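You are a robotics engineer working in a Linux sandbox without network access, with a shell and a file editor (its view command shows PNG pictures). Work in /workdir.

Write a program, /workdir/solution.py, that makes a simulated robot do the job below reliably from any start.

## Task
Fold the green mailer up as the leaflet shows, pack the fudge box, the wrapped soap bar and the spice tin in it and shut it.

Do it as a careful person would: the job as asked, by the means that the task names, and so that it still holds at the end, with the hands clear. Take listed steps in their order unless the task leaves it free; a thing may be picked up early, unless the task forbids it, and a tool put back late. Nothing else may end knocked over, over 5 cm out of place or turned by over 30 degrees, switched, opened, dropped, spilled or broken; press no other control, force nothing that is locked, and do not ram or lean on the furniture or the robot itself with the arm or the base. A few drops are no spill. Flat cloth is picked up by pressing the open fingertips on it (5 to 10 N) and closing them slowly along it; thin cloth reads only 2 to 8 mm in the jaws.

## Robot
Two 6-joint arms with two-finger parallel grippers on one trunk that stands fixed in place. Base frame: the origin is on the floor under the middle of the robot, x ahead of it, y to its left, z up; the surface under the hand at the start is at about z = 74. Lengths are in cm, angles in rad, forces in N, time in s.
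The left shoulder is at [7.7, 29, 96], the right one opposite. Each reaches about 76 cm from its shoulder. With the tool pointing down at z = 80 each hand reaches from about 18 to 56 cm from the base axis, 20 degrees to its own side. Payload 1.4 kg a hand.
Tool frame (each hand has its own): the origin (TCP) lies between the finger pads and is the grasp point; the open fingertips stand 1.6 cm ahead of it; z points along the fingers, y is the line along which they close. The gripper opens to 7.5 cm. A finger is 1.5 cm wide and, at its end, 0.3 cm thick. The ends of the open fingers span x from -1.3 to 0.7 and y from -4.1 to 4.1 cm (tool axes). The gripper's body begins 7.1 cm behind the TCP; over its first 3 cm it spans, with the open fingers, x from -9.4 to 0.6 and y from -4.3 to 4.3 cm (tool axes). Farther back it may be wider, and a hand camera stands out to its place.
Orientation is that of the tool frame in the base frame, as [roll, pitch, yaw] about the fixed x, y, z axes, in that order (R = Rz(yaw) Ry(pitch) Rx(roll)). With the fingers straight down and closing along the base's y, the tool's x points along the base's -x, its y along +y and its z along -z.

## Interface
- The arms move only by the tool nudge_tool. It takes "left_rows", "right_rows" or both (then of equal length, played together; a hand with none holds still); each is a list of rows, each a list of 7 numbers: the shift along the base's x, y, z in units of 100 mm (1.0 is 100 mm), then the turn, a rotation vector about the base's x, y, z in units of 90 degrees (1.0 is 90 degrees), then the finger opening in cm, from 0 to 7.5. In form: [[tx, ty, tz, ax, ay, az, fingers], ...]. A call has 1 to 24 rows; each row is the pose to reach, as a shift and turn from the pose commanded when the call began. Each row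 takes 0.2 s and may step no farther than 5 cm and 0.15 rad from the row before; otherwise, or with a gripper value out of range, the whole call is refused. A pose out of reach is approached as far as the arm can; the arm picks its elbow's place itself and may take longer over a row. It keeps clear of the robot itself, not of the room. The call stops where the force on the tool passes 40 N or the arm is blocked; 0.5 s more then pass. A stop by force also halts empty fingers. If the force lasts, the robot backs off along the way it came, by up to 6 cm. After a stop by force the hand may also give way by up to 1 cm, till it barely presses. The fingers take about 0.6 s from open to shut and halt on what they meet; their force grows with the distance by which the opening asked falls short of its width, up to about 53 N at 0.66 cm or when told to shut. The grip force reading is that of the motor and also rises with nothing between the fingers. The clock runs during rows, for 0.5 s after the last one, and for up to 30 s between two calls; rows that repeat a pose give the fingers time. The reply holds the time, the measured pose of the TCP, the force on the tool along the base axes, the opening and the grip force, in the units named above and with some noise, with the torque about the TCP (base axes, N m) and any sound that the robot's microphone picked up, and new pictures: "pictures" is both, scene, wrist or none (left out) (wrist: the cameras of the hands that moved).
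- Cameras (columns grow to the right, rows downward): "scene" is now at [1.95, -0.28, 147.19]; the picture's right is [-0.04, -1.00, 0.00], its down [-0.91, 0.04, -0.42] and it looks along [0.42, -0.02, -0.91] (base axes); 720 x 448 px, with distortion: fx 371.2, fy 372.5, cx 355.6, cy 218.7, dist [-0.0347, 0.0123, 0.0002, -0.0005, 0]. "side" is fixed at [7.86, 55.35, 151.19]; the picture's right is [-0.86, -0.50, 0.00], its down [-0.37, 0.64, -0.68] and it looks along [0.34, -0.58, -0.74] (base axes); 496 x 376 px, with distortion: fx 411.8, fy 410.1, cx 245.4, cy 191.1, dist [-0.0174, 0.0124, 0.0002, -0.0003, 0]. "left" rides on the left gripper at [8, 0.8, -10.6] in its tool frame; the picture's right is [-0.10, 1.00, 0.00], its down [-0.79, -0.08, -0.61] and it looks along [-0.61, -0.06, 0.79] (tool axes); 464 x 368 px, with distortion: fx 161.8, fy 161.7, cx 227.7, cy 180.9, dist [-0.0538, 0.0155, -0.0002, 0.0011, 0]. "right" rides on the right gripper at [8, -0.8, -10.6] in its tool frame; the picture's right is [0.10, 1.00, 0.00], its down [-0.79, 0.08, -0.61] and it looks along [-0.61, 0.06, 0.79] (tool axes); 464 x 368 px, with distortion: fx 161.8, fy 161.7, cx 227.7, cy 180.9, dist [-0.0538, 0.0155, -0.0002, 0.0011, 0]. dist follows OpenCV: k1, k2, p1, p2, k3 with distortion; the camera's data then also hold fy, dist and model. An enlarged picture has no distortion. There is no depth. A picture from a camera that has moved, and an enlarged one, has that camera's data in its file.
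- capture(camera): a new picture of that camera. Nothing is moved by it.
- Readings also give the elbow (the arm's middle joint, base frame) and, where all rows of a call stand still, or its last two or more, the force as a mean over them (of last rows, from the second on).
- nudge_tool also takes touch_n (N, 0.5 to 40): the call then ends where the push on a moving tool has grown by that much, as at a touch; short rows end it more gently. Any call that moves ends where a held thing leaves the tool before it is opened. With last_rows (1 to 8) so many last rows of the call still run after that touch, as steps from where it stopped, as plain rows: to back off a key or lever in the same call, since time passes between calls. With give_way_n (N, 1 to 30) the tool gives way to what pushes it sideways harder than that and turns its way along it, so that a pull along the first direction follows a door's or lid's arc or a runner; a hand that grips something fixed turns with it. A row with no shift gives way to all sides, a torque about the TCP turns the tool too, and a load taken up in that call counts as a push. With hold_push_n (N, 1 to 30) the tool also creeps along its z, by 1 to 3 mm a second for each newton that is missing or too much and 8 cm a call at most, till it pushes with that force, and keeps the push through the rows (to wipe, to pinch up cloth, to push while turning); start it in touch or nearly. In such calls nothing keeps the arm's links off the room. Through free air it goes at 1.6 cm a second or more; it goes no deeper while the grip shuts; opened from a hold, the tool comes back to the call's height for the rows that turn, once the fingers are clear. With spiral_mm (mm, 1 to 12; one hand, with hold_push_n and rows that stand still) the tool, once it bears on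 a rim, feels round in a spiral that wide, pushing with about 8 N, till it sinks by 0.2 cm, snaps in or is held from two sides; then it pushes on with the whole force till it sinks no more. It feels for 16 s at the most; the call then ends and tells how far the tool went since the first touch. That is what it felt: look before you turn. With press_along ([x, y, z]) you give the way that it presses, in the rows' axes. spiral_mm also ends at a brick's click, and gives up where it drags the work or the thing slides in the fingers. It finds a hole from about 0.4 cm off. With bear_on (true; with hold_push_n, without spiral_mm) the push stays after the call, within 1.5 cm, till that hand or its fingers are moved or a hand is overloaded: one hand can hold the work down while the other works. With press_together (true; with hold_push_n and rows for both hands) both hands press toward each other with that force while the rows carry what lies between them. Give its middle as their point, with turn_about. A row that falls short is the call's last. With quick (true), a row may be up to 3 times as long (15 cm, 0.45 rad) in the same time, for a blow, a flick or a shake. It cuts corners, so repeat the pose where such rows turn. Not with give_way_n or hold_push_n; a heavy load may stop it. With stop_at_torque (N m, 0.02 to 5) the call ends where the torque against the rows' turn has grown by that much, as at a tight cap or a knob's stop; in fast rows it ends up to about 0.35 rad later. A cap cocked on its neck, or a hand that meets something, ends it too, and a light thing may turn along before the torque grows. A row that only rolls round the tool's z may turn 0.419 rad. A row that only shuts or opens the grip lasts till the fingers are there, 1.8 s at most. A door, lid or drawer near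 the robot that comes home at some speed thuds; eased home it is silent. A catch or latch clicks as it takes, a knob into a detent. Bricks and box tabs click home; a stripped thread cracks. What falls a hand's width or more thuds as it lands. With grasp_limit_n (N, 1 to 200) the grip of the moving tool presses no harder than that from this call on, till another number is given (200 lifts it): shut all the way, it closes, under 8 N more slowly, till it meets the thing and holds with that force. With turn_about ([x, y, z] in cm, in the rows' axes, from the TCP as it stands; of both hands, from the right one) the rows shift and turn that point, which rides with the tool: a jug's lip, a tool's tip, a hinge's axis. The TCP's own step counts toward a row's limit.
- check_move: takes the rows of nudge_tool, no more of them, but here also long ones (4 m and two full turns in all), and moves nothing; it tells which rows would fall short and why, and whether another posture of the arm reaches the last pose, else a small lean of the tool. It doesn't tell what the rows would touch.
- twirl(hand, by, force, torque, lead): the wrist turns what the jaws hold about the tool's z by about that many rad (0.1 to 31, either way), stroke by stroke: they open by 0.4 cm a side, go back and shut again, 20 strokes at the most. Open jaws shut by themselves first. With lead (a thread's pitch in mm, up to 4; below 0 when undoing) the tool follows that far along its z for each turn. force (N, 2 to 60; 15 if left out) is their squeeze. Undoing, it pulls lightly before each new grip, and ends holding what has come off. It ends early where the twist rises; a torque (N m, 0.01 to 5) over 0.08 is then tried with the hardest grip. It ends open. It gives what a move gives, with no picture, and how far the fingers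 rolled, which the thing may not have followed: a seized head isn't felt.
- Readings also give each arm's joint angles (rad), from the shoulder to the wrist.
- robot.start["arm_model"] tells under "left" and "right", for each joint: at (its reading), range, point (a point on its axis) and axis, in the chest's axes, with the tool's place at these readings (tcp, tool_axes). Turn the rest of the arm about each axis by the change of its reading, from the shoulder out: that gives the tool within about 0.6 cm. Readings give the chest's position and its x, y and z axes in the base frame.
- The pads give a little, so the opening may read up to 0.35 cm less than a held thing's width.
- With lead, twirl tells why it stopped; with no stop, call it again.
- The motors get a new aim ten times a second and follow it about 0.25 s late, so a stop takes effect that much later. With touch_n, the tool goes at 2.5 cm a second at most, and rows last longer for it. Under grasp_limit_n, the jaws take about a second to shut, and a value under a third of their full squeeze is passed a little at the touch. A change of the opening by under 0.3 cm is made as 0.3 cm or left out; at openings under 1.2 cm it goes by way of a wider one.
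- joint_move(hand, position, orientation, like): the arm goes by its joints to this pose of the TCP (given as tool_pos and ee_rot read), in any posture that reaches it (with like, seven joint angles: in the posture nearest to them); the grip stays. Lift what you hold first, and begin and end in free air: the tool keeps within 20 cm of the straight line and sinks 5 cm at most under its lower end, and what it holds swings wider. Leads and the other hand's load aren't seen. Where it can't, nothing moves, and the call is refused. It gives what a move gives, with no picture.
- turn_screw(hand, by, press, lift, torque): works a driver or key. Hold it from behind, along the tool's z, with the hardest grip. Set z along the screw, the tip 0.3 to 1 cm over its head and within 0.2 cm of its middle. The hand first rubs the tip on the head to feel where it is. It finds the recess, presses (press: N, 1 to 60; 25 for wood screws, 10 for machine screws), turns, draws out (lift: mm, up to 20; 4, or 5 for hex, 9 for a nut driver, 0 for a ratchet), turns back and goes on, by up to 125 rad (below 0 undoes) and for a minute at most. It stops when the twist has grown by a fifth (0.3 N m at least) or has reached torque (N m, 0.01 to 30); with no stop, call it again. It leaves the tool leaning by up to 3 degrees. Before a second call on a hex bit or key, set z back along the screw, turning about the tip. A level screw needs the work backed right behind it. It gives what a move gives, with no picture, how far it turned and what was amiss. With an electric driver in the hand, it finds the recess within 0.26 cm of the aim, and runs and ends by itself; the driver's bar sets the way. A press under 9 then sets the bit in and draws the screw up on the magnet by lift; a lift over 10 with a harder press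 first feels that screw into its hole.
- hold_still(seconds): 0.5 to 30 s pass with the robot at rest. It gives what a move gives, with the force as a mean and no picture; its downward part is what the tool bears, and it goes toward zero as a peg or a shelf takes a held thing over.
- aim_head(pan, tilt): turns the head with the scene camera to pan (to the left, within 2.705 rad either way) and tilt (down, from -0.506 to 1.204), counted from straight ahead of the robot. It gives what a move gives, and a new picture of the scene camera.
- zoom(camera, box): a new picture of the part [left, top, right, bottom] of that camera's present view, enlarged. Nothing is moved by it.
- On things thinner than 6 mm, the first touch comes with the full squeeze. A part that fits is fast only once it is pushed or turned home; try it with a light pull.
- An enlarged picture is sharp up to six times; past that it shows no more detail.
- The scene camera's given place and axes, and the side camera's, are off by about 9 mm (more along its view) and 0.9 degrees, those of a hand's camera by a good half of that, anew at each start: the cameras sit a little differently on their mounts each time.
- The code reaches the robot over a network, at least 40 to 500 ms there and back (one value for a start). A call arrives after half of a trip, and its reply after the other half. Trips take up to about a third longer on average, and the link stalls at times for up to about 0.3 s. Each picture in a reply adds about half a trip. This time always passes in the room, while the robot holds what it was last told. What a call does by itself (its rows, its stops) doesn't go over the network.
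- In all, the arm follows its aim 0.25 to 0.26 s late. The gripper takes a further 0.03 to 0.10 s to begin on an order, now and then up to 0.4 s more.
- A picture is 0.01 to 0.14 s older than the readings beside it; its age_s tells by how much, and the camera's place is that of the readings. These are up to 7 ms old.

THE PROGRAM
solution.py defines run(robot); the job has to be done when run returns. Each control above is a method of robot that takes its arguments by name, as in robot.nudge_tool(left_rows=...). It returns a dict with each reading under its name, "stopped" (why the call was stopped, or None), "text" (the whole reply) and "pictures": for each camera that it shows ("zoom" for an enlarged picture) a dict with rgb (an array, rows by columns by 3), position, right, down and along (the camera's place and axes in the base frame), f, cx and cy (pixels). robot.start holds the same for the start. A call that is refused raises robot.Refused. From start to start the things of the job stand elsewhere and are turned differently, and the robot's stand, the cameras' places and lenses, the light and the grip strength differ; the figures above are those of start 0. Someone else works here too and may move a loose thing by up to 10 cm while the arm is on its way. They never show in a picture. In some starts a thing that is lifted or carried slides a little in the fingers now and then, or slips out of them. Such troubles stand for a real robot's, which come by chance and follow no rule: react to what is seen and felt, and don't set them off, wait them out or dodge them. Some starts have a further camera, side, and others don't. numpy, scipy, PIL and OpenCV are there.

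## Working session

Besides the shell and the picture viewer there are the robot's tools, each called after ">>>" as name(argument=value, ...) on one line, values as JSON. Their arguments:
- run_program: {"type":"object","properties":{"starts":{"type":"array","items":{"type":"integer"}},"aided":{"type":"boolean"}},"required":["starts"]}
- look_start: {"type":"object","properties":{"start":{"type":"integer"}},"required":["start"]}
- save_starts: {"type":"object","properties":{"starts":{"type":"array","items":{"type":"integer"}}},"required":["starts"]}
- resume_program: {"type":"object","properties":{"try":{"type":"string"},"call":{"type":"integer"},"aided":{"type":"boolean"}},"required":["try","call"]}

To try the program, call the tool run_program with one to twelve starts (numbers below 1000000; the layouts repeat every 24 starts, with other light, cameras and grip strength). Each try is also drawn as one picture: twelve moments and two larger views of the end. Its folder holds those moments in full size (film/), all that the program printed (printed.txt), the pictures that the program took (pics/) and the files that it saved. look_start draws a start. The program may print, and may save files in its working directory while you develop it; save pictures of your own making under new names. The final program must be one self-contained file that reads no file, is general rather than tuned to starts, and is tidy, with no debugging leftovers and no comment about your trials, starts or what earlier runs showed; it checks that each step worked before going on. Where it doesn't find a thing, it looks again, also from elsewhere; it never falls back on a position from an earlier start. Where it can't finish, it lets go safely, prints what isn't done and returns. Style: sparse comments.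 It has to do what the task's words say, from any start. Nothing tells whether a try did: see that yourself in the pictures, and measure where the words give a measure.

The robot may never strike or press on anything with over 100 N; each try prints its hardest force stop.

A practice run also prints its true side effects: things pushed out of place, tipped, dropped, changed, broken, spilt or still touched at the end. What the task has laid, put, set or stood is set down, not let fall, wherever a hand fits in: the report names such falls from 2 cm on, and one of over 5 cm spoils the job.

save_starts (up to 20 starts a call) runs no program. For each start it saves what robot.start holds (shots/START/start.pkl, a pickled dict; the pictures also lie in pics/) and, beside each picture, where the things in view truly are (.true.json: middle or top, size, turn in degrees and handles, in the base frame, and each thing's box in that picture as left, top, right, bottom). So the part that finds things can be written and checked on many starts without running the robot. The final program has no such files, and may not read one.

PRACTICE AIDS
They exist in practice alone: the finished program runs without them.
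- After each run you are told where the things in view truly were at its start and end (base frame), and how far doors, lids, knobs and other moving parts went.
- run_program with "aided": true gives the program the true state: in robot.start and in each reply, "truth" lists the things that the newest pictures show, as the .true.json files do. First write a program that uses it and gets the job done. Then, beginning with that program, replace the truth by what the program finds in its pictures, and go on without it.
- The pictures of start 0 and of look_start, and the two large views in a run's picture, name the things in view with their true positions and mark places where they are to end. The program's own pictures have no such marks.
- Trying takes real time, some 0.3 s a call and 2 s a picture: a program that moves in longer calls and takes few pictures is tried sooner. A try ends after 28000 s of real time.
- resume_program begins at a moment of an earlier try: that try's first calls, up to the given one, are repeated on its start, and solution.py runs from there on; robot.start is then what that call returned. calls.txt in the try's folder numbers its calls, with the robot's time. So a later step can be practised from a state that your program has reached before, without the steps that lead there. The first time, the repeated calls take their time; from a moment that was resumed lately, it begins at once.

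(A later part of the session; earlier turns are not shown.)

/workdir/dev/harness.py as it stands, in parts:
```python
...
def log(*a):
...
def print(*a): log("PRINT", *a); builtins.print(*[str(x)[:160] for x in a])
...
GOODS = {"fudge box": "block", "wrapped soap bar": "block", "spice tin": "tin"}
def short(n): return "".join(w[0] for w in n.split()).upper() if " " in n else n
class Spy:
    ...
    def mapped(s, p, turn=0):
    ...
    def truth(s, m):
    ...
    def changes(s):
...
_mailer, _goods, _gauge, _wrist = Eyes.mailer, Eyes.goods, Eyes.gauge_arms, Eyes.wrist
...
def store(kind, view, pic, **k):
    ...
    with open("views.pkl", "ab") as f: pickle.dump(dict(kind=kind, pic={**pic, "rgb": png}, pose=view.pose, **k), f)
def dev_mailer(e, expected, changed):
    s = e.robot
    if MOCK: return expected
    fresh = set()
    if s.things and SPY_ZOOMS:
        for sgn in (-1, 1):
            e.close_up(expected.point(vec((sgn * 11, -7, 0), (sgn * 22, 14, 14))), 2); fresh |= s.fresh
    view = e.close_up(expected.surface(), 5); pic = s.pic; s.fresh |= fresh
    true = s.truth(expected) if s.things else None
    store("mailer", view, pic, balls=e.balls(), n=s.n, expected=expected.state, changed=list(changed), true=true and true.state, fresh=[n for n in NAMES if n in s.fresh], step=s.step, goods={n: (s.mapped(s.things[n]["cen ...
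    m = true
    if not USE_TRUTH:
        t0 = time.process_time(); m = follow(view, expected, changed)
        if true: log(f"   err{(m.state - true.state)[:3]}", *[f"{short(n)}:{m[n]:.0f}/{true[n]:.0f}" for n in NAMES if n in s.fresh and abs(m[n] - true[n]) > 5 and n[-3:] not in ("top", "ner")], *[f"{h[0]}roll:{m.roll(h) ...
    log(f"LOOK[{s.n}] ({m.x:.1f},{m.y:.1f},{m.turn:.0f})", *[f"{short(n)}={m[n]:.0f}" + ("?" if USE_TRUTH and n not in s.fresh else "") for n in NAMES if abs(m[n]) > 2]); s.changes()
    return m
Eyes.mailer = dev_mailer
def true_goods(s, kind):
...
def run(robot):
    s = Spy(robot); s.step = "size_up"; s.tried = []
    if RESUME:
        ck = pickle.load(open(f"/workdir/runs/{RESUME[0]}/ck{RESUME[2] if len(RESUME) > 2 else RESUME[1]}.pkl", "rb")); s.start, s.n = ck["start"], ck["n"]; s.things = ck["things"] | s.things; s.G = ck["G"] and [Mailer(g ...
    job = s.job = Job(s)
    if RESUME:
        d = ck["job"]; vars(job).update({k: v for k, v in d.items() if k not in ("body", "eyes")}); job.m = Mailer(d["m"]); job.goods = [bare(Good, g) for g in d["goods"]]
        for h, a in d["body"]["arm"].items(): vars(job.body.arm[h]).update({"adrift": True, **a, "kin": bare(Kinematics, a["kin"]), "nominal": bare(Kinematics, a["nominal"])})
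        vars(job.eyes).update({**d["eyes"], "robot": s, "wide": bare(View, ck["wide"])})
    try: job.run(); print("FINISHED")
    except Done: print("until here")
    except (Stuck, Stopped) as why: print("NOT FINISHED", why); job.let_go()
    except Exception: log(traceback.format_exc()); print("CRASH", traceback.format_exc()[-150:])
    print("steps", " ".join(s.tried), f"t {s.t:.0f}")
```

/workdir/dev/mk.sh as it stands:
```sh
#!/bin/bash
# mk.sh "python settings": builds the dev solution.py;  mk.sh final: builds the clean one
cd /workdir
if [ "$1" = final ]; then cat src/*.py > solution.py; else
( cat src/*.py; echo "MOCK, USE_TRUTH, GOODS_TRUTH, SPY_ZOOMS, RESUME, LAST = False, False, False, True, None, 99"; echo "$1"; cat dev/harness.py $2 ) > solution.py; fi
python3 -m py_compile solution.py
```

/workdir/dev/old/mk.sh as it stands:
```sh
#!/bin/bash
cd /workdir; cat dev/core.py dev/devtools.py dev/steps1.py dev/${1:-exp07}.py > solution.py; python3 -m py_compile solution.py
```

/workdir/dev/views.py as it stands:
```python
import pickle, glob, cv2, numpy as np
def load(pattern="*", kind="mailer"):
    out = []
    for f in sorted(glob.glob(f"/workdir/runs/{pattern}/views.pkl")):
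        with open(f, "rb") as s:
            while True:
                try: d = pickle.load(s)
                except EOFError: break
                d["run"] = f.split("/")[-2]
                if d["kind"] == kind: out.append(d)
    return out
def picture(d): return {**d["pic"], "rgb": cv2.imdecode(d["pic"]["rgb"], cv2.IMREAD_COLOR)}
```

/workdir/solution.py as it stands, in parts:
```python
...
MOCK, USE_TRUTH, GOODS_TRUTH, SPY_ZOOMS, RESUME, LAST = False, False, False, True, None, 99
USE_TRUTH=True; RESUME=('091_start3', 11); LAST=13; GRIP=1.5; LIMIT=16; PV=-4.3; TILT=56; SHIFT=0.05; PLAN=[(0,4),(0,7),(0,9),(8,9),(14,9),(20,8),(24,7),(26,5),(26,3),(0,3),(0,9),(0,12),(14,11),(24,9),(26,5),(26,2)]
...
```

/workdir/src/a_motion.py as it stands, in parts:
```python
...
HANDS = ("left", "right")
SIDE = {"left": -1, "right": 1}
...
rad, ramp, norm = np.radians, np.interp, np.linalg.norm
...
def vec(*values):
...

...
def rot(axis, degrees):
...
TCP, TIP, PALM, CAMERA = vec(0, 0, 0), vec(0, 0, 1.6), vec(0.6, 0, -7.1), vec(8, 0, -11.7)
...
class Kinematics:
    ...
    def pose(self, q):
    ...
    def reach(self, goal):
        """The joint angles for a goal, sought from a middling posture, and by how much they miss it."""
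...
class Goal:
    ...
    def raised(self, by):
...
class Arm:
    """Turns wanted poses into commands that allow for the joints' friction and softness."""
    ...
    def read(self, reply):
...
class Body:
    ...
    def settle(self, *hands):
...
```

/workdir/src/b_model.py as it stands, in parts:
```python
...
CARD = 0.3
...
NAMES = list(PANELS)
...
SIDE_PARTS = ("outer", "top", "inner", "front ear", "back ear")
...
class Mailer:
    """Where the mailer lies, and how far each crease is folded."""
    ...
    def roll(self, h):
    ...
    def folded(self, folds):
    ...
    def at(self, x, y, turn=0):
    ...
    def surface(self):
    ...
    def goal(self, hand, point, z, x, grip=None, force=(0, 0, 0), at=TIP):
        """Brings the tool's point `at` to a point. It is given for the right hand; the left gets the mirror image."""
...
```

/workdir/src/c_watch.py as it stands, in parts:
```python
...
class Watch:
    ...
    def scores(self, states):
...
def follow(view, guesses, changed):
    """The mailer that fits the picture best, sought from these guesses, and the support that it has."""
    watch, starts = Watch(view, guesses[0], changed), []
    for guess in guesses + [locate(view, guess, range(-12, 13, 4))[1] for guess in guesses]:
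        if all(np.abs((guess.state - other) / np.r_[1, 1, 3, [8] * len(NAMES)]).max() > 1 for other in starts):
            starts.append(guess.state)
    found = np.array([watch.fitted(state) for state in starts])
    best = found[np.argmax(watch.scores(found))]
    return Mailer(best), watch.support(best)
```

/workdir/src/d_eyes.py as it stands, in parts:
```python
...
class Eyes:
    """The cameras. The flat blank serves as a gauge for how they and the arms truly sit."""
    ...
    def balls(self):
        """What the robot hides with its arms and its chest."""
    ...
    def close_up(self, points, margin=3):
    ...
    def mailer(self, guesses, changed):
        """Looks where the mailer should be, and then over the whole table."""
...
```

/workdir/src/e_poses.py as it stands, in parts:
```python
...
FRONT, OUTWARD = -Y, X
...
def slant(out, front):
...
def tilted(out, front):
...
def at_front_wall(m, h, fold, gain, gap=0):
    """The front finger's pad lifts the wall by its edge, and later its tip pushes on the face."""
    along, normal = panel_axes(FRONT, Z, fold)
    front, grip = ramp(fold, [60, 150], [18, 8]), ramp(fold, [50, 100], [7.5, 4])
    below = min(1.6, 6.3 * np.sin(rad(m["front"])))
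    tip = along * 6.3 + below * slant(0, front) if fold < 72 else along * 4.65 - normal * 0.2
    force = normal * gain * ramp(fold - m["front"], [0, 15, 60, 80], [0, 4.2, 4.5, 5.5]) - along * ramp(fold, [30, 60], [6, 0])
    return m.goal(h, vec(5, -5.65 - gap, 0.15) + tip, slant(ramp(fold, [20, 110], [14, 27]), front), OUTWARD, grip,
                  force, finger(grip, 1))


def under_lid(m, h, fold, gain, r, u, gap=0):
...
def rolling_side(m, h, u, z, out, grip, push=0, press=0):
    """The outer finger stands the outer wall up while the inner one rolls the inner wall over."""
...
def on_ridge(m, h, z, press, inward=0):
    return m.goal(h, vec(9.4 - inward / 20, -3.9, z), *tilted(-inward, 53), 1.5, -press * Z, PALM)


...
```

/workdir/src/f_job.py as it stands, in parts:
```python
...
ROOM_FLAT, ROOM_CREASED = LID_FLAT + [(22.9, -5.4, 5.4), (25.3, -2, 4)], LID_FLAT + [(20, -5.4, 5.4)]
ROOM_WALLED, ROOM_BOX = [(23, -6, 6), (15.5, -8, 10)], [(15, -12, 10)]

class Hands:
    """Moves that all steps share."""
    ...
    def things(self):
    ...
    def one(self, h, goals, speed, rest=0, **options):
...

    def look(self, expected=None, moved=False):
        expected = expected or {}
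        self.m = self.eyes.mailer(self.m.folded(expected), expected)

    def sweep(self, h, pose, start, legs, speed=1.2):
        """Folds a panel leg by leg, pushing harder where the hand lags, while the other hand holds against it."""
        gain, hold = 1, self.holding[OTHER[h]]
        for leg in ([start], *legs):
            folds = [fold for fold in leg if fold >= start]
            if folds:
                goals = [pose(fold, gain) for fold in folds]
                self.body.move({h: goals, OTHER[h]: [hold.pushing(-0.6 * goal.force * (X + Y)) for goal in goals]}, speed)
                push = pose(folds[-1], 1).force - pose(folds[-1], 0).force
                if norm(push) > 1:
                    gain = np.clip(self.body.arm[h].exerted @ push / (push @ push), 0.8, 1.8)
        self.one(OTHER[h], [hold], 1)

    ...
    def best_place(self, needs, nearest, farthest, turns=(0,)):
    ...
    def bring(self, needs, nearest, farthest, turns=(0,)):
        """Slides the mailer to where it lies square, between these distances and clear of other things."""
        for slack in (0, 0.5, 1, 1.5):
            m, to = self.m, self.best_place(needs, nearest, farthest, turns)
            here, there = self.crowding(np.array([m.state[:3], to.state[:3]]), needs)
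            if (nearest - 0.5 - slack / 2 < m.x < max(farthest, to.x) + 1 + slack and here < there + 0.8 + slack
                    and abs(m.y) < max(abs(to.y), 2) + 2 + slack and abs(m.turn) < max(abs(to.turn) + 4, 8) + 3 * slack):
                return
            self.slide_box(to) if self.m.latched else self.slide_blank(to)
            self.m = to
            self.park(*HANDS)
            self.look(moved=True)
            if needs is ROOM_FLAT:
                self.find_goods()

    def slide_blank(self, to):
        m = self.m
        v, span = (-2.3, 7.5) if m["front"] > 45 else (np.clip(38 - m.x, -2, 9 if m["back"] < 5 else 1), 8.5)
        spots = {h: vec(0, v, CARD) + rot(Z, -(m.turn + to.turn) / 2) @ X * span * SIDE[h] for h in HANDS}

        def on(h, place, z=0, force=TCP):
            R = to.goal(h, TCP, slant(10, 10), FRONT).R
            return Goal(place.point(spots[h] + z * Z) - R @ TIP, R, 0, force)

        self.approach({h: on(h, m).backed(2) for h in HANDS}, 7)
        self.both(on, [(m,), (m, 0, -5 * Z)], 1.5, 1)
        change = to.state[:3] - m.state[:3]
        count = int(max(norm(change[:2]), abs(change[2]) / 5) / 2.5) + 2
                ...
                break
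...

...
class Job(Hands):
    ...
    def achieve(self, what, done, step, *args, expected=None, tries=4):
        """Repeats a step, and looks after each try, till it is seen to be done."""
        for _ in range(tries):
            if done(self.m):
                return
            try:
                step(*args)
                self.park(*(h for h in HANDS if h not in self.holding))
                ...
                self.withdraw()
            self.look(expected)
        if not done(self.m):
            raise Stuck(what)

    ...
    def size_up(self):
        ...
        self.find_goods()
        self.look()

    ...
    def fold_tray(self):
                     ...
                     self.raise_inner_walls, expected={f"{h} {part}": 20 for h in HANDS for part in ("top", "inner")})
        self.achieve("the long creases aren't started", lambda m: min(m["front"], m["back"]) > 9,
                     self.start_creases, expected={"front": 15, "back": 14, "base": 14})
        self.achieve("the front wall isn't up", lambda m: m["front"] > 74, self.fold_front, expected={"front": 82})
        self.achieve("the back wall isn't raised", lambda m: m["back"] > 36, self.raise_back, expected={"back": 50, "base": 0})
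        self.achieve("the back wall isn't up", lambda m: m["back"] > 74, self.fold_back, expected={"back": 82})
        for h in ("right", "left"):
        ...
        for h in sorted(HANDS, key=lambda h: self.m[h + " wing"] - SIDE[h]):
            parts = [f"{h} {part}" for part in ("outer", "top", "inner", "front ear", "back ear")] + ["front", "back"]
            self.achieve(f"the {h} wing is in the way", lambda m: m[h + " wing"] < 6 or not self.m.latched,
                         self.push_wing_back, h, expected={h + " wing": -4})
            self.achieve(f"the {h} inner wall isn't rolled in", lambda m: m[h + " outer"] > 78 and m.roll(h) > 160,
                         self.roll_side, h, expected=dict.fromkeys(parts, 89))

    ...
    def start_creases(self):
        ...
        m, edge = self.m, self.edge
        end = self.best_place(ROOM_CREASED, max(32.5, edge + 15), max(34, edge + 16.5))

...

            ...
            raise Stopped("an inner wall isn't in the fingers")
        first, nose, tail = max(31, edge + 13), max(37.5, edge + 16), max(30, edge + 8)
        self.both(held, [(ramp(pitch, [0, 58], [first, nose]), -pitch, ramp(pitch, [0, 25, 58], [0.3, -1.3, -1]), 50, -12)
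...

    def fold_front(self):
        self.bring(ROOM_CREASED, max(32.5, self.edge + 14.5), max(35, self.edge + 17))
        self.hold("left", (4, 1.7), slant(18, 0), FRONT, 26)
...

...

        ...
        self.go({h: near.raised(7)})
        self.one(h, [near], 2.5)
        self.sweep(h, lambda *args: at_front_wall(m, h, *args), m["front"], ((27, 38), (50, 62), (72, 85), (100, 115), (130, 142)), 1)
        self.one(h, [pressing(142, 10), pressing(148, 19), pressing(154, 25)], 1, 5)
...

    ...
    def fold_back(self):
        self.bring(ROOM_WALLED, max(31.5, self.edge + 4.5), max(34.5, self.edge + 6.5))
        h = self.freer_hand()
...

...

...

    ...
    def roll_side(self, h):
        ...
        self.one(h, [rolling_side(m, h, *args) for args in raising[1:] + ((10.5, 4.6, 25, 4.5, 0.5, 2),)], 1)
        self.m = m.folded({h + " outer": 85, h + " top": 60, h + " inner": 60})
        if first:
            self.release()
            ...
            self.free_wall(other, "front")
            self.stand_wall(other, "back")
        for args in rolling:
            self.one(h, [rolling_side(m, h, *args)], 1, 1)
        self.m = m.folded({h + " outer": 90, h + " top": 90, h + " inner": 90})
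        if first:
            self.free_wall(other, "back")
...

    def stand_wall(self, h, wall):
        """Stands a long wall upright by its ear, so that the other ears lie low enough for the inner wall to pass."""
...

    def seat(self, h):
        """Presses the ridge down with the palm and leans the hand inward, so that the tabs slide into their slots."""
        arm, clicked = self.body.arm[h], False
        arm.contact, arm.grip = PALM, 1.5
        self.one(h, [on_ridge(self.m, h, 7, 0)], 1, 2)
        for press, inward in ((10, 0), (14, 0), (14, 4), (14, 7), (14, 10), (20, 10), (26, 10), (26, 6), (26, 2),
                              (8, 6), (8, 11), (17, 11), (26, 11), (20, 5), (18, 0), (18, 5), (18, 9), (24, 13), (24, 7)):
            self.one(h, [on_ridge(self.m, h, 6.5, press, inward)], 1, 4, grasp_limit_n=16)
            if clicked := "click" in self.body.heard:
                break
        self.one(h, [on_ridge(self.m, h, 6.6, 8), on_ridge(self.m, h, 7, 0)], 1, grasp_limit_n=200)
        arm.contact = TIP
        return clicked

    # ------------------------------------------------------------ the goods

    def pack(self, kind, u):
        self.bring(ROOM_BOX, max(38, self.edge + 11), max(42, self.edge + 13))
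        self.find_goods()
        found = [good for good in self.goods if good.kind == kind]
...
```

```bash
cd /workdir; cat dev/mock.py | head -70; python3 - <<'EOF' 2>&1 | grep -v Warn
exec(open('/workdir/dev/tr.py').read())
st=pickle.load(open('/workdir/shots/0/start.pkl','rb'))
a=Arm('right',st)
for x in (33,36,38,40,42,44):
    m=Mailer([x,0,0]); row=[]
    for fold in (55,75,90,105,120,135):
        g=under_lid(m,'right',fold,0,ramp(fold, [60, 80, 110, 135], [11, 13, 13, 9.5]), ramp(fold, [20, 70, 120], [10.5, 7, 3]))
        q,miss=a.kin.reach(g); row.append(f"{miss:.1f}/{np.minimum(q-a.kin.low,a.kin.high-q).min():.2f}")
    for g in (under_lid(m,'right',55,0,11,17,1),under_lid(m,'right',80,0,11,17),under_lid(m,'right',14,0,13,16.5),under_lid(m,'right',14,0,13,9),under_lid(m,'right',48,0,13,18)):
        q,miss=a.kin.reach(g); row.append(f"| {miss:.1f}/{np.minimum(q-a.kin.low,a.kin.high-q).min():.2f} e{q[2]:.2f}")
    print(x,*row)
EOF
```

```text
"""Kinematic dry run: python3 dev/mock.py layouts... ; prints reach, keep-out and clearance troubles."""
import sys, glob, json, pickle, os, time
src = "".join(open(f).read() for f in sorted(glob.glob("/workdir/src/*.py")))
exec(src + "\nMOCK, USE_TRUTH, GOODS_TRUTH, SPY_ZOOMS, RESUME, LAST = True, True, True, False, None, 99\n" + open("/workdir/dev/harness.py").read())
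os.chdir("/tmp")
class Mock:
    Refused = KeyError
    def __init__(s, n):
        s.start = pickle.load(open(f"/workdir/shots/{n}/start.pkl", "rb")); T = {}
        for f in sorted(glob.glob(f"/workdir/shots/{n}/pics/*.true.json")):
            d = json.load(open(f))
            for t in (d if isinstance(d, list) else d.get("things", d)): T.setdefault(t["name"], t)
        s.start["truth"] = list(T.values()); s.arm = {h: Arm(h, s.start) for h in HANDS}; s.t = 0; s.bad = {}
    def flag(s, what, value):
        key = (s.spy.k if "k" in vars(s.spy) else 0, s.spy.step, what); s.bad[key] = max(s.bad.get(key, -99), value)
    def nudge_tool(s, left_rows=None, right_rows=None, **k):
        rows = {h: r for h, r in (("left", left_rows), ("right", right_rows)) if r}; base = {h: s.arm[h].sent for h in rows}; job = s.spy.job
        assert len({len(r) for r in rows.values()}) == 1
        free = job.m and sys._getframe(5).f_code.co_name == "go"
        room = Room(np.r_[job.things(), job.m.surface()] if free else job.clutter) if job.m else None
        for i in range(len(next(iter(rows.values())))):
            for h, r in rows.items():
                a, r = s.arm[h], r[i]; p, R = base[h][0] + vec(*r[:3]) * 10, turned(vec(*r[3:6]) * np.pi / 2) @ base[h][1]
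                assert norm(p - a.sent[0]) < 5 and norm(rotvec(R @ a.sent[1].T)) < 0.15 and 0 <= r[6] <= 7.5
                a.sent = p, R; a.q, miss = a.kin.solve(p, R, a.q); a.width = r[6]
                if miss > 1.5: s.flag(h + " cmd miss", miss)
                cam = p + R @ vec(8, 0, -11.7)
                if cam[0] < 19 and cam[2] < 93: s.flag(h + " keepout", 19 - cam[0])
                if room:
                    c, rr = a.kin.spheres(a.q, a.width); keep = slice(None) if free else c[:, 2] > 79; gap = (room.clearance(c) - rr)[keep].min()
                    if gap < 0.3: s.flag(h + (" route" if free else " clutter/body"), -gap)
            (c1, r1), (c2, r2) = (a.kin.spheres(a.q, a.width) for a in s.arm.values())
            gap = (norm(c1[:, None] - c2, axis=-1) - r1[:, None] - r2).min()
            if gap < 4.2: s.flag("arms gap", -gap)
            s.t += 0.2
        s.t += 0.9; out = dict(stopped=None, text="heard: click" if s.spy.step == "roll_side" else "", t=s.t)
        for h, a in s.arm.items():
            b = job.body.arm[h]; p, R = b.nominal.pose(b.want)
            w = a.width if a.width > 0.3 else 4.6 if s.spy.step == "pack" else 0.2
            out.update({h + "_tool_pos": p, h + "_ee_rot": Rotation.from_matrix(R).as_euler("xyz"), h + "_joint angles": np.insert(b.want, 2, 0), h + "_grip_width": w})
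        return out
    def aim_head(s, **k): return dict(text="", pictures=s.start["pictures"])
    capture = aim_head
    def joint_move(s, **k): raise KeyError()
_path = Arm.path
def path(a, goal, speed):
    out = _path(a, goal, speed); p, R = a.kin.pose(out[-1, :6]); miss = norm(np.r_[p - goal.p, 20 * rotvec(R @ goal.R.T)])
    if miss > 0.3: R0.flag(a.hand + " IK miss", miss)
    return out
Arm.path = path
Eyes.gauge_head = lambda e, blank: blank
Eyes.sight = lambda e, h, blank: []
Eyes.wrist = lambda e, h: None
Job.in_jaws = lambda *a: True
_spy = Spy.__init__
def spy(s, robot): _spy(s, robot); robot.spy = s; s.keep = set(s.fresh)
Spy.__init__ = spy
def truth(s, m): s.fresh = set(s.keep); s.derive(); s.fresh = set(); return m.at(*s.pose)
Spy.truth = truth
log = lambda *a: None
if os.environ.get("V"): log = builtins.print
for n in map(int, sys.argv[1:]):
    R0 = Mock(n); t0 = time.time(); builtins.print("layout", n); run(R0)
    for (k, step, what), v in R0.bad.items(): builtins.print(f"   {k} {step}: {what} {v:.1f}")
    builtins.print(f"   cpu {time.time() - t0:.0f}")
33 0.0/0.56 0.0/0.60 0.0/0.69 0.0/0.78 0.0/0.88 0.0/1.00 | 0.0/0.31 e1.04 | 0.0/0.42 e1.43 | 0.0/0.53 e1.13 | 0.0/0.55 e1.25 | 0.0/0.26 e0.95
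36 0.0/0.50 0.0/0.54 0.0/0.66 0.0/0.77 0.0/0.87 0.0/0.99 | 0.0/0.12 e0.65 | 0.0/0.31 e1.21 | 0.0/0.53 e0.81 | 0.0/0.55 e0.97 | 0.7/0.04 e0.44
38 0.0/0.36 0.0/0.44 0.0/0.58 0.0/0.72 0.0/0.86 0.0/0.98 | 5.5/0.04 e0.35 | 0.0/0.23 e1.03 | 0.0/0.33 e0.36 | 0.0/0.55 e0.71 | 6.2/0.04 e0.35
40 9.2/0.04 0.0/0.30 0.0/0.49 0.0/0.64 0.0/0.84 0.0/0.98 | 10.4/0.04 e0.35 | 0.0/0.12 e0.80 | 16.9/0.10 e0.35 | 7.0/0.32 e0.35 | 14.4/0.04 e0.35
42 16.6/0.04 6.5/0.04 0.0/0.38 0.0/0.56 0.0/0.78 0.0/0.92 | 18.6/0.04 e0.35 | 3.9/0.04 e0.35 | 24.4/0.04 e0.35 | 20.0/0.25 e0.35 | 21.0/0.04 e0.35
44 22.3/0.04 13.1/0.04 0.0/0.19 0.0/0.47 0.0/0.70 0.0/0.85 | 23.7/0.04 e0.35 | 6.7/0.04 e0.35 | 29.2/0.04 e0.35 | 30.7/0.04 e0.35 | 25.6/0.04 e0.35
```

```bash
cd /workdir; python3 - <<'EOF'
p='/workdir/src/c_watch.py'; s=open(p).read()
s=s.replace('''    best = found[np.argmax(watch.scores(found))]
    return Mailer(best), watch.support(best)
''','''    best = Mailer(found[np.argmax(watch.scores(found))])
    for h in best.latched:
        best = best.folded({f"{h} {part}": 89.5 for part in SIDE_PARTS} | {"base": 0, "front": 88.5, "back": 88.5})
    return best, watch.support(best.state)
''')
open(p,'w').write(s)

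p='/workdir/src/f_job.py'; s=open(p).read()
def rep(a,b):
    global s
    assert s.count(a)==1,(s.count(a),a); s=s.replace(a,b)
rep('''    def look(self, expected=None, moved=False):
        expected = expected or {}
        self.m = self.eyes.mailer(self.m.folded(expected), expected)
''','''    def look(self, expected=None, before=None):
        """Sees where the mailer lies and how it is folded: as expected, as it was before, or otherwise."""
        m, expected = self.m, expected or {}
        self.m = self.eyes.mailer([m.folded(expected)] + ([before.at(m.x, m.y, m.turn)] if before else []), expected)
''')
rep("self.look(moved=True)","self.look()")
rep('''            if done(self.m):
                return
            try:
''','''            before = self.m
            if done(before):
                return
            try:
''')
rep('''            self.look(expected)
        if not done''','''            self.look(expected, before)
        if not done''')
rep('''ROOM_WALLED, ROOM_BOX =''','''ROOM_RAISED = [(20, -5.4, 5.4), (14.8, -13, 13), (8.5, 12, 19)]
ROOM_WALLED, ROOM_BOX =''')
rep('''        v, span = (-2.3, 7.5) if m["front"] > 45 else (np.clip(38 - m.x, -2, 9 if m["back"] < 5 else 1), 8.5)
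        spots = {h: vec(0, v, CARD) + rot(Z, -(m.turn + to.turn) / 2) @ X * span * SIDE[h] for h in HANDS}

        def on(h, place, z=0, force=TCP):
            R = to.goal(h, TCP, slant(10, 10), FRONT).R
''','''        walled = m["back"] > 30
        if walled:
            middle, across = vec(0, -2.3 if m["back"] > 62 else -0.8, CARD), 7.8 * X
        else:
            middle = vec(0, np.clip(38 - m.x, -2, 9 if m["back"] < 5 else 1), CARD)
            across = rot(Z, -(m.turn + to.turn) / 2) @ X * 8.5
        spots = {h: middle + across * SIDE[h] for h in HANDS}

        def on(h, place, z=0, force=TCP):
            R = (place if walled else to).goal(h, TCP, slant(10, 10), FRONT).R
''')
rep('''        self.achieve("the long creases aren't started", lambda m: min(m["front"], m["back"]) > 9,
                     self.start_creases, expected={"front": 15, "back": 14, "base": 14})
        self.achieve("the front wall isn't up", lambda m: m["front"] > 74, self.fold_front, expected={"front": 82})
        self.achieve("the back wall isn't raised", lambda m: m["back"] > 36, self.raise_back, expected={"back": 50, "base": 0})
''','''        self.achieve("the long creases aren't started", lambda m: m["front"] > 5 and m["back"] > 9,
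                     self.start_creases, expected={"front": 12, "back": 14, "base": 14})
        self.achieve("the back wall isn't raised", lambda m: m["back"] > 36, self.raise_back, expected={"back": 50, "base": 0})
        self.achieve("the front wall isn't up", lambda m: m["front"] > 74, self.fold_front,
                     expected={"front": 84, **{h + " front ear": -35 for h in HANDS}})
''')
rep("end = self.best_place(ROOM_CREASED, max(32.5, edge + 15), max(34, edge + 16.5))","end = self.best_place(ROOM_CREASED, max(31.5, edge + 4.5), max(33.5, edge + 6.5))")
rep("max(31, edge + 13), max(37.5, edge + 16), max(30, edge + 8)","max(31, edge + 13), max(41, edge + 16), max(30, edge + 8)")
rep("self.bring(ROOM_CREASED, max(32.5, self.edge + 14.5), max(35, self.edge + 17))","self.bring(ROOM_RAISED, max(36.5, self.edge + 15), max(39, self.edge + 17.5))")
rep('''        self.one(h, [near], 2.5)
        self.sweep(h, lambda *args: at_front_wall''','''        self.one(h, [near.raised(1.5)], 2.5, 1)
        self.one(h, [near], 0.6)
        self.sweep(h, lambda *args: at_front_wall''')
rep("self.bring(ROOM_WALLED, max(31.5, self.edge + 4.5), max(34.5, self.edge + 6.5))","self.bring(ROOM_WALLED, max(33, self.edge + 5.5), max(35, self.edge + 7))")
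rep('''            parts = [f"{h} {part}" for part in ("outer", "top", "inner", "front ear", "back ear")] + ["front", "back"]''','''            parts = [f"{h} {part}" for part in SIDE_PARTS] + ["front", "back"]''')
rep('''lambda m: m[h + " outer"] > 78 and m.roll(h) > 160,''','''lambda m: h in m.latched,''')
rep('''        for args in rolling:
            self.one(h, [rolling_side(m, h, *args)], 1, 1)
        self.m = m.folded({h + " outer": 90, h + " top": 90, h + " inner": 90})
''','''        else:
            self.body.settle(other)
        m = self.recentred()
        for args in rolling:
            self.one(h, [rolling_side(m, h, *args)], 1, 1)
        self.m = m.folded({h + " outer": 90, h + " top": 60, h + " inner": 115})
''')
rep('''        self.m = m.folded({h + " outer": 85, h + " top": 60, h + " inner": 60})
''','''        self.m = m.folded({h + " outer": 88, h + " top": 15, h + " inner": 80})
''')
rep('''            self.stand_wall(other, "back")
''','''            self.stand_wall(other, "back")
            self.m = self.m.folded({"front": 88, "back": 91})
''')
rep('''    def sweep(self, h, pose''','''    def recentred(self):
        """Sees where the mailer has been dragged to while hands are on it."""
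        m = self.m
        found, support = follow(self.eyes.close_up(m.surface(), 5), [m], ())
        if support > 0.55:
            self.m = m.at(found.x, found.y, found.turn)
        return self.m

    def sweep(self, h, pose''')
a=s.index("    def seat(self, h):"); b=s.index("    # ------------------------------------------------------------ the goods")
s=s[:a]+'''    def seat(self, h):
        """Leans the hand inward, which sets the tabs over their slots, and presses the ridge down with the palm."""
        arm, heard = self.body.arm[h], ""
        arm.contact, arm.grip = PALM, 1.5
        for inward in (12, 14, 11, 15):
            self.one(h, [on_ridge(self.m, h, 7.2, 0)], 1, 2, grasp_limit_n=16)
            m = self.recentred()
            self.one(h, [on_ridge(m, h, 7.1, 0, inward)], 1, 2)
            self.body.settle(h)
            for press, less in ((8, 0), (15, 0), (21, 1), (25, 4)):
                self.one(h, [on_ridge(m, h, 6.5, press, inward - less)], 1, 4)
                heard += self.body.heard
            self.one(h, [on_ridge(m, h, 6.6, 8, 3), on_ridge(m, h, 7.2, 0)], 1, grasp_limit_n=200)
            if "click" in heard:
                break
        arm.contact = TIP
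        return "click" in heard

'''+s[b:]
open(p,'w').write(s)

p='/workdir/src/e_poses.py'; s=open(p).read()
rep('''below = min(1.6, 6.3 * np.sin(rad(m["front"])))''','''below = np.clip(6.3 * np.sin(rad(m["front"])) - 0.15, 0.3, 1.6)''')
rep('''vec(9.4 - inward / 20, -3.9, z), *tilted(-inward, 53)''','''vec(9.4 - inward / 20, -4.1, z), *tilted(-inward, 56)''')
open(p,'w').write(s)

p='/workdir/dev/harness.py'; s=open(p).read()
a=s.index("def dev_mailer("); b=s.index("Eyes.mailer = dev_mailer")
s=s[:a]+'''_follow, _close_up = follow, Eyes.close_up
def follow(view, guesses, changed):
    s = SPY[0]
    if MOCK: return guesses[0], 1
    expected = guesses[0]; true = s.truth(expected) if s.things else None; fresh = [n for n in NAMES if n in s.fresh]
    store("mailer", view, s.pic, balls=s.job.eyes.balls(), n=s.n, expected=expected.state, guesses=[g.state for g in guesses], changed=list(changed), true=true and true.state, fresh=fresh, step=s.step, goods={n: (s.mapped(s.things[n]["centre"], s.things[n]["yaw"])) for n in GOODS if n in s.things})
    m, sup = (true, 1) if USE_TRUTH else _follow(view, guesses, changed); err = []
    if true:
        e = m.state - true.state
        if norm(e[:2]) > 0.3 or abs(e[2]) > 1.2: err.append(f"pose{e[:3]}")
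        err += [f"{short(n)}:{m[n]:.0f}/{true[n]:.0f}" for n in fresh if abs(m[n] - true[n]) > (3 if n in ("front", "back") else 7) and n[-3:] not in ("top", "ner")]
        err += [f"{h[0]}roll:{m.roll(h):.0f}/{true.roll(h):.0f}" for h in HANDS if abs(m.roll(h) - true.roll(h)) > 8 and h + " inner" in fresh]
    hide = [f"{h} {p}" for h in m.latched for p in SIDE_PARTS]
    log(f"LOOK[{s.n}] ({m.x:.1f},{m.y:.1f},{m.turn:.0f}) s{sup:.2f}", *m.latched, *[f"{short(n)}={m[n]:.0f}" for n in NAMES if abs(m[n]) > 4 and n not in hide], *(["ERR"] + err if err else [])); s.changes()
    return m, sup
SPY = [None]
def dev_mailer(e, guesses, changed):
    return guesses[0] if MOCK else _mailer(e, guesses, changed)
if MOCK: Eyes.close_up = lambda *a: None
'''+s[b:]
rep('''s = Spy(robot); s.step''','''s = SPY[0] = Spy(robot); s.step''')
open(p,'w').write(s)
EOF
cat > dev/x2.py <<'EOF'

_both = Hands.both
def both(self, pose, ways, speed, rest=0):
    if pose.__name__ == "held" and len(ways) > 3:
        for w in ways:
            _both(self, pose, [w], speed, rest); T = self.body.robot.things; a = self.body.arm["right"]; R = a.kin.pose(a.q)[1]
            log("F", np.round(w, 1), "tilt", T["green mailer"]["tilt"], "centre", T["green mailer"]["centre"], "hand pitch", round(np.degrees(np.arcsin(R[2, 0]))), "fz", self.body.robot.last["right_wrist_force"])
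    else: _both(self, pose, ways, speed, rest)
Hands.both = both
_note = Spy.note
def note(s, r, name):
    _note(s, r, name)
    if "left_gripper_force" in r: s.last = r
Spy.note = note
EOF
python3 dev/mock.py 1 14 22 2>&1 | tail -40; grep "^== 2" runs/091_start1/log.txt
```

```text
layout 1
FINISHED
steps 1 2 3 4 5 6 7 8 9 11 13 14 15 16 17 18 19 20 t 820
   3 raise_back: left clutter/body 0.2
   3 raise_back: arms gap -1.7
   7 fold_ears: arms gap -3.7
   13 roll_side: arms gap -2.3
   18 bend_wing: arms gap -2.8
   cpu 20
layout 14
FINISHED
steps 1 2 3 4 5 6 7 8 9 11 13 14 15 16 17 18 19 20 t 816
   3 raise_back: arms gap -1.8
   6 fold_ears: arms gap -4.0
   7 fold_ears: arms gap -4.0
   13 roll_side: arms gap -2.2
   18 bend_wing: arms gap -2.7
   cpu 17
layout 22
FINISHED
steps 1 2 3 4 5 6 7 8 9 11 13 14 15 16 17 18 19 20 t 816
   3 raise_back: arms gap -1.8
   3 raise_back: left IK miss 2.0
   6 fold_ears: arms gap -4.2
   7 fold_ears: arms gap -4.2
   13 roll_side: arms gap -2.8
   18 bend_wing: arms gap -3.2
   cpu 17
== 2 start_creases () call 80 t 98
== 2 start_creases () call 96 t 129
== 2 start_creases () call 112 t 160
```

```bash
cd /workdir; dev/mk.sh "RESUME=('091_start1', 2); LAST=5" dev/x2.py
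```

```text
(no output)
```

>>> resume_program(try="091_start1", call=80, aided=true)

```text
start 1: the program ran to its end; ended at 314 s after 108 calls; force stops 0; side effects: none; picture: runs/094_start1/film.png
truly, at the start (base frame, cm): green mailer middle [29.1, 11.4, 74.1], turned -101.0 degrees; fudge box middle [27.1, -30.4, 75.0], turned -68.0 degrees; green mailer inside top [29.5, 11.4, 74.3], turned -101.0 degrees; wrapped soap bar middle [39.3, -24.2, 75.0], turned -113.0 degrees; spice tin middle [33.0, 37.0, 75.0], turned -90.0 degrees; green mailer right inner wall middle [25.4, -7.8, 74.1], turned to 0.0 degrees (shut 90.0, open 0.0); green mailer right wall top middle [26.0, -4.6, 74.1], turned to 0.0 degrees (shut 90.0, open 0.0); green mailer right back ear middle [35.3, -1.9, 74.1], turned to 0.0 degrees (shut 90.0, open 0.0); green mailer left outer wall middle [31.5, 24.1, 74.1], turned to -0.0 degrees (shut 90.0, open 0.0); green mailer right outer wall middle [26.7, -1.2, 74.1], turned to -0.0 degrees (shut 90.0, open 0.0); green mailer front wall middle [20.6, 13.0, 74.1], turned to 0.0 degrees (shut 90.0, open 0.0); green mailer left front ear middle [22.9, 24.8, 74.1], turned to -0.0 degrees (shut 90.0, open 0.0); green mailer left wall top middle [32.1, 27.4, 74.1], turned to 0.0 degrees (shut 90.0, open 0.0); green mailer back wall middle [37.6, 9.8, 74.1], turned to -0.0 degrees (shut 90.0, open 0.0); green mailer left back ear middle [39.7, 21.6, 74.1], turned to 0.0 degrees (shut 90.0, open 0.0); green mailer left inner wall middle [32.7, 30.7, 74.1], turned to 0.0 degrees (shut 90.0, open 0.0)
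truly, at the end (base frame, cm): green mailer middle [34.6, 4.7, 74.3], turned -92.0 degrees; fudge box middle [27.1, -30.4, 75.0], turned -68.0 degrees; green mailer inside top [35.0, 4.7, 74.5], turned -92.0 degrees; wrapped soap bar middle [39.3, -24.2, 75.0], turned -113.0 degrees; spice tin middle [33.0, 37.0, 75.0], turned -90.0 degrees; green mailer left inner wall middle [35.3, 23.7, 75.9], turned to 37.9 degrees (shut 90.0, open 0.0); green mailer left lid wing middle [41.2, 15.2, 86.1], turned to 18.3 degrees (shut 90.0, open 0.0); green mailer left front ear middle [27.7, 16.4, 77.3], turned to -38.6 degrees (shut 90.0, open 0.0); green mailer left wall top middle [35.2, 20.9, 74.2], turned to 1.2 degrees (shut 90.0, open 0.0); green mailer left outer wall middle [35.1, 17.6, 74.3], turned to -2.8 degrees (shut 90.0, open 0.0); green mailer right inner wall middle [33.9, -14.3, 75.9], turned to 36.3 degrees (shut 90.0, open 0.0); green mailer left back ear middle [41.4, 16.3, 77.3], turned to -10.1 degrees (shut 90.0, open 0.0); green mailer right wall top middle [34.0, -11.6, 74.2], turned to 1.2 degrees (shut 90.0, open 0.0); green mailer right lid wing middle [41.1, -6.6, 85.9], turned to 0.3 degrees (shut 90.0, open 0.0); napkin middle [57.2, -48.3, 76.7], its own corners [[61.1, -48.1, 74.6], [65.0, -54.4, 76.5], [48.7, -61.2, 74.6], [49.4, -36.4, 78.4]], 36% lying open; linen basket middle [57.0, -50.5, 77.2], turned -90.0 degrees
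truly, parts that move: green mailer right inner wall turns from 90 (shut) to 0 (open) degrees: 0 at the start, 0 to 78 on the way, 36.3 at the end; green mailer right wall top turns from 90 (shut) to 0 (open) degrees: 0 at the start, 0 to 7.2 on the way, 1.2 at the end; green mailer right back ear turns from 90 (shut) to 0 (open) degrees: 0 at the start, -23.5 to 0.2 on the way, -10.1 at the end; green mailer left outer wall turns from 90 (shut) to 0 (open) degrees: -0 at the start, -37.5 to 1.7 on the way, -2.8 at the end; green mailer right outer wall turns from 90 (shut) to 0 (open) degrees: -0 at the start, -37.7 to 4.4 on the way, -0.7 at the end; green mailer front wall turns from 90 (shut) to 0 (open) degrees: 0 at the start, 0 to 161.2 on the way, 87.2 at the end; green mailer left front ear turns from 90 (shut) to 0 (open) degrees: -0 at the start, -77.9 to 0.1 on the way, -38.6 at the end; green mailer left wall top turns from 90 (shut) to 0 (open) degrees: 0 at the start, 0 to 6.9 on the way, 1.2 at the end
until here
steps 2 3 4 5 t 314
```

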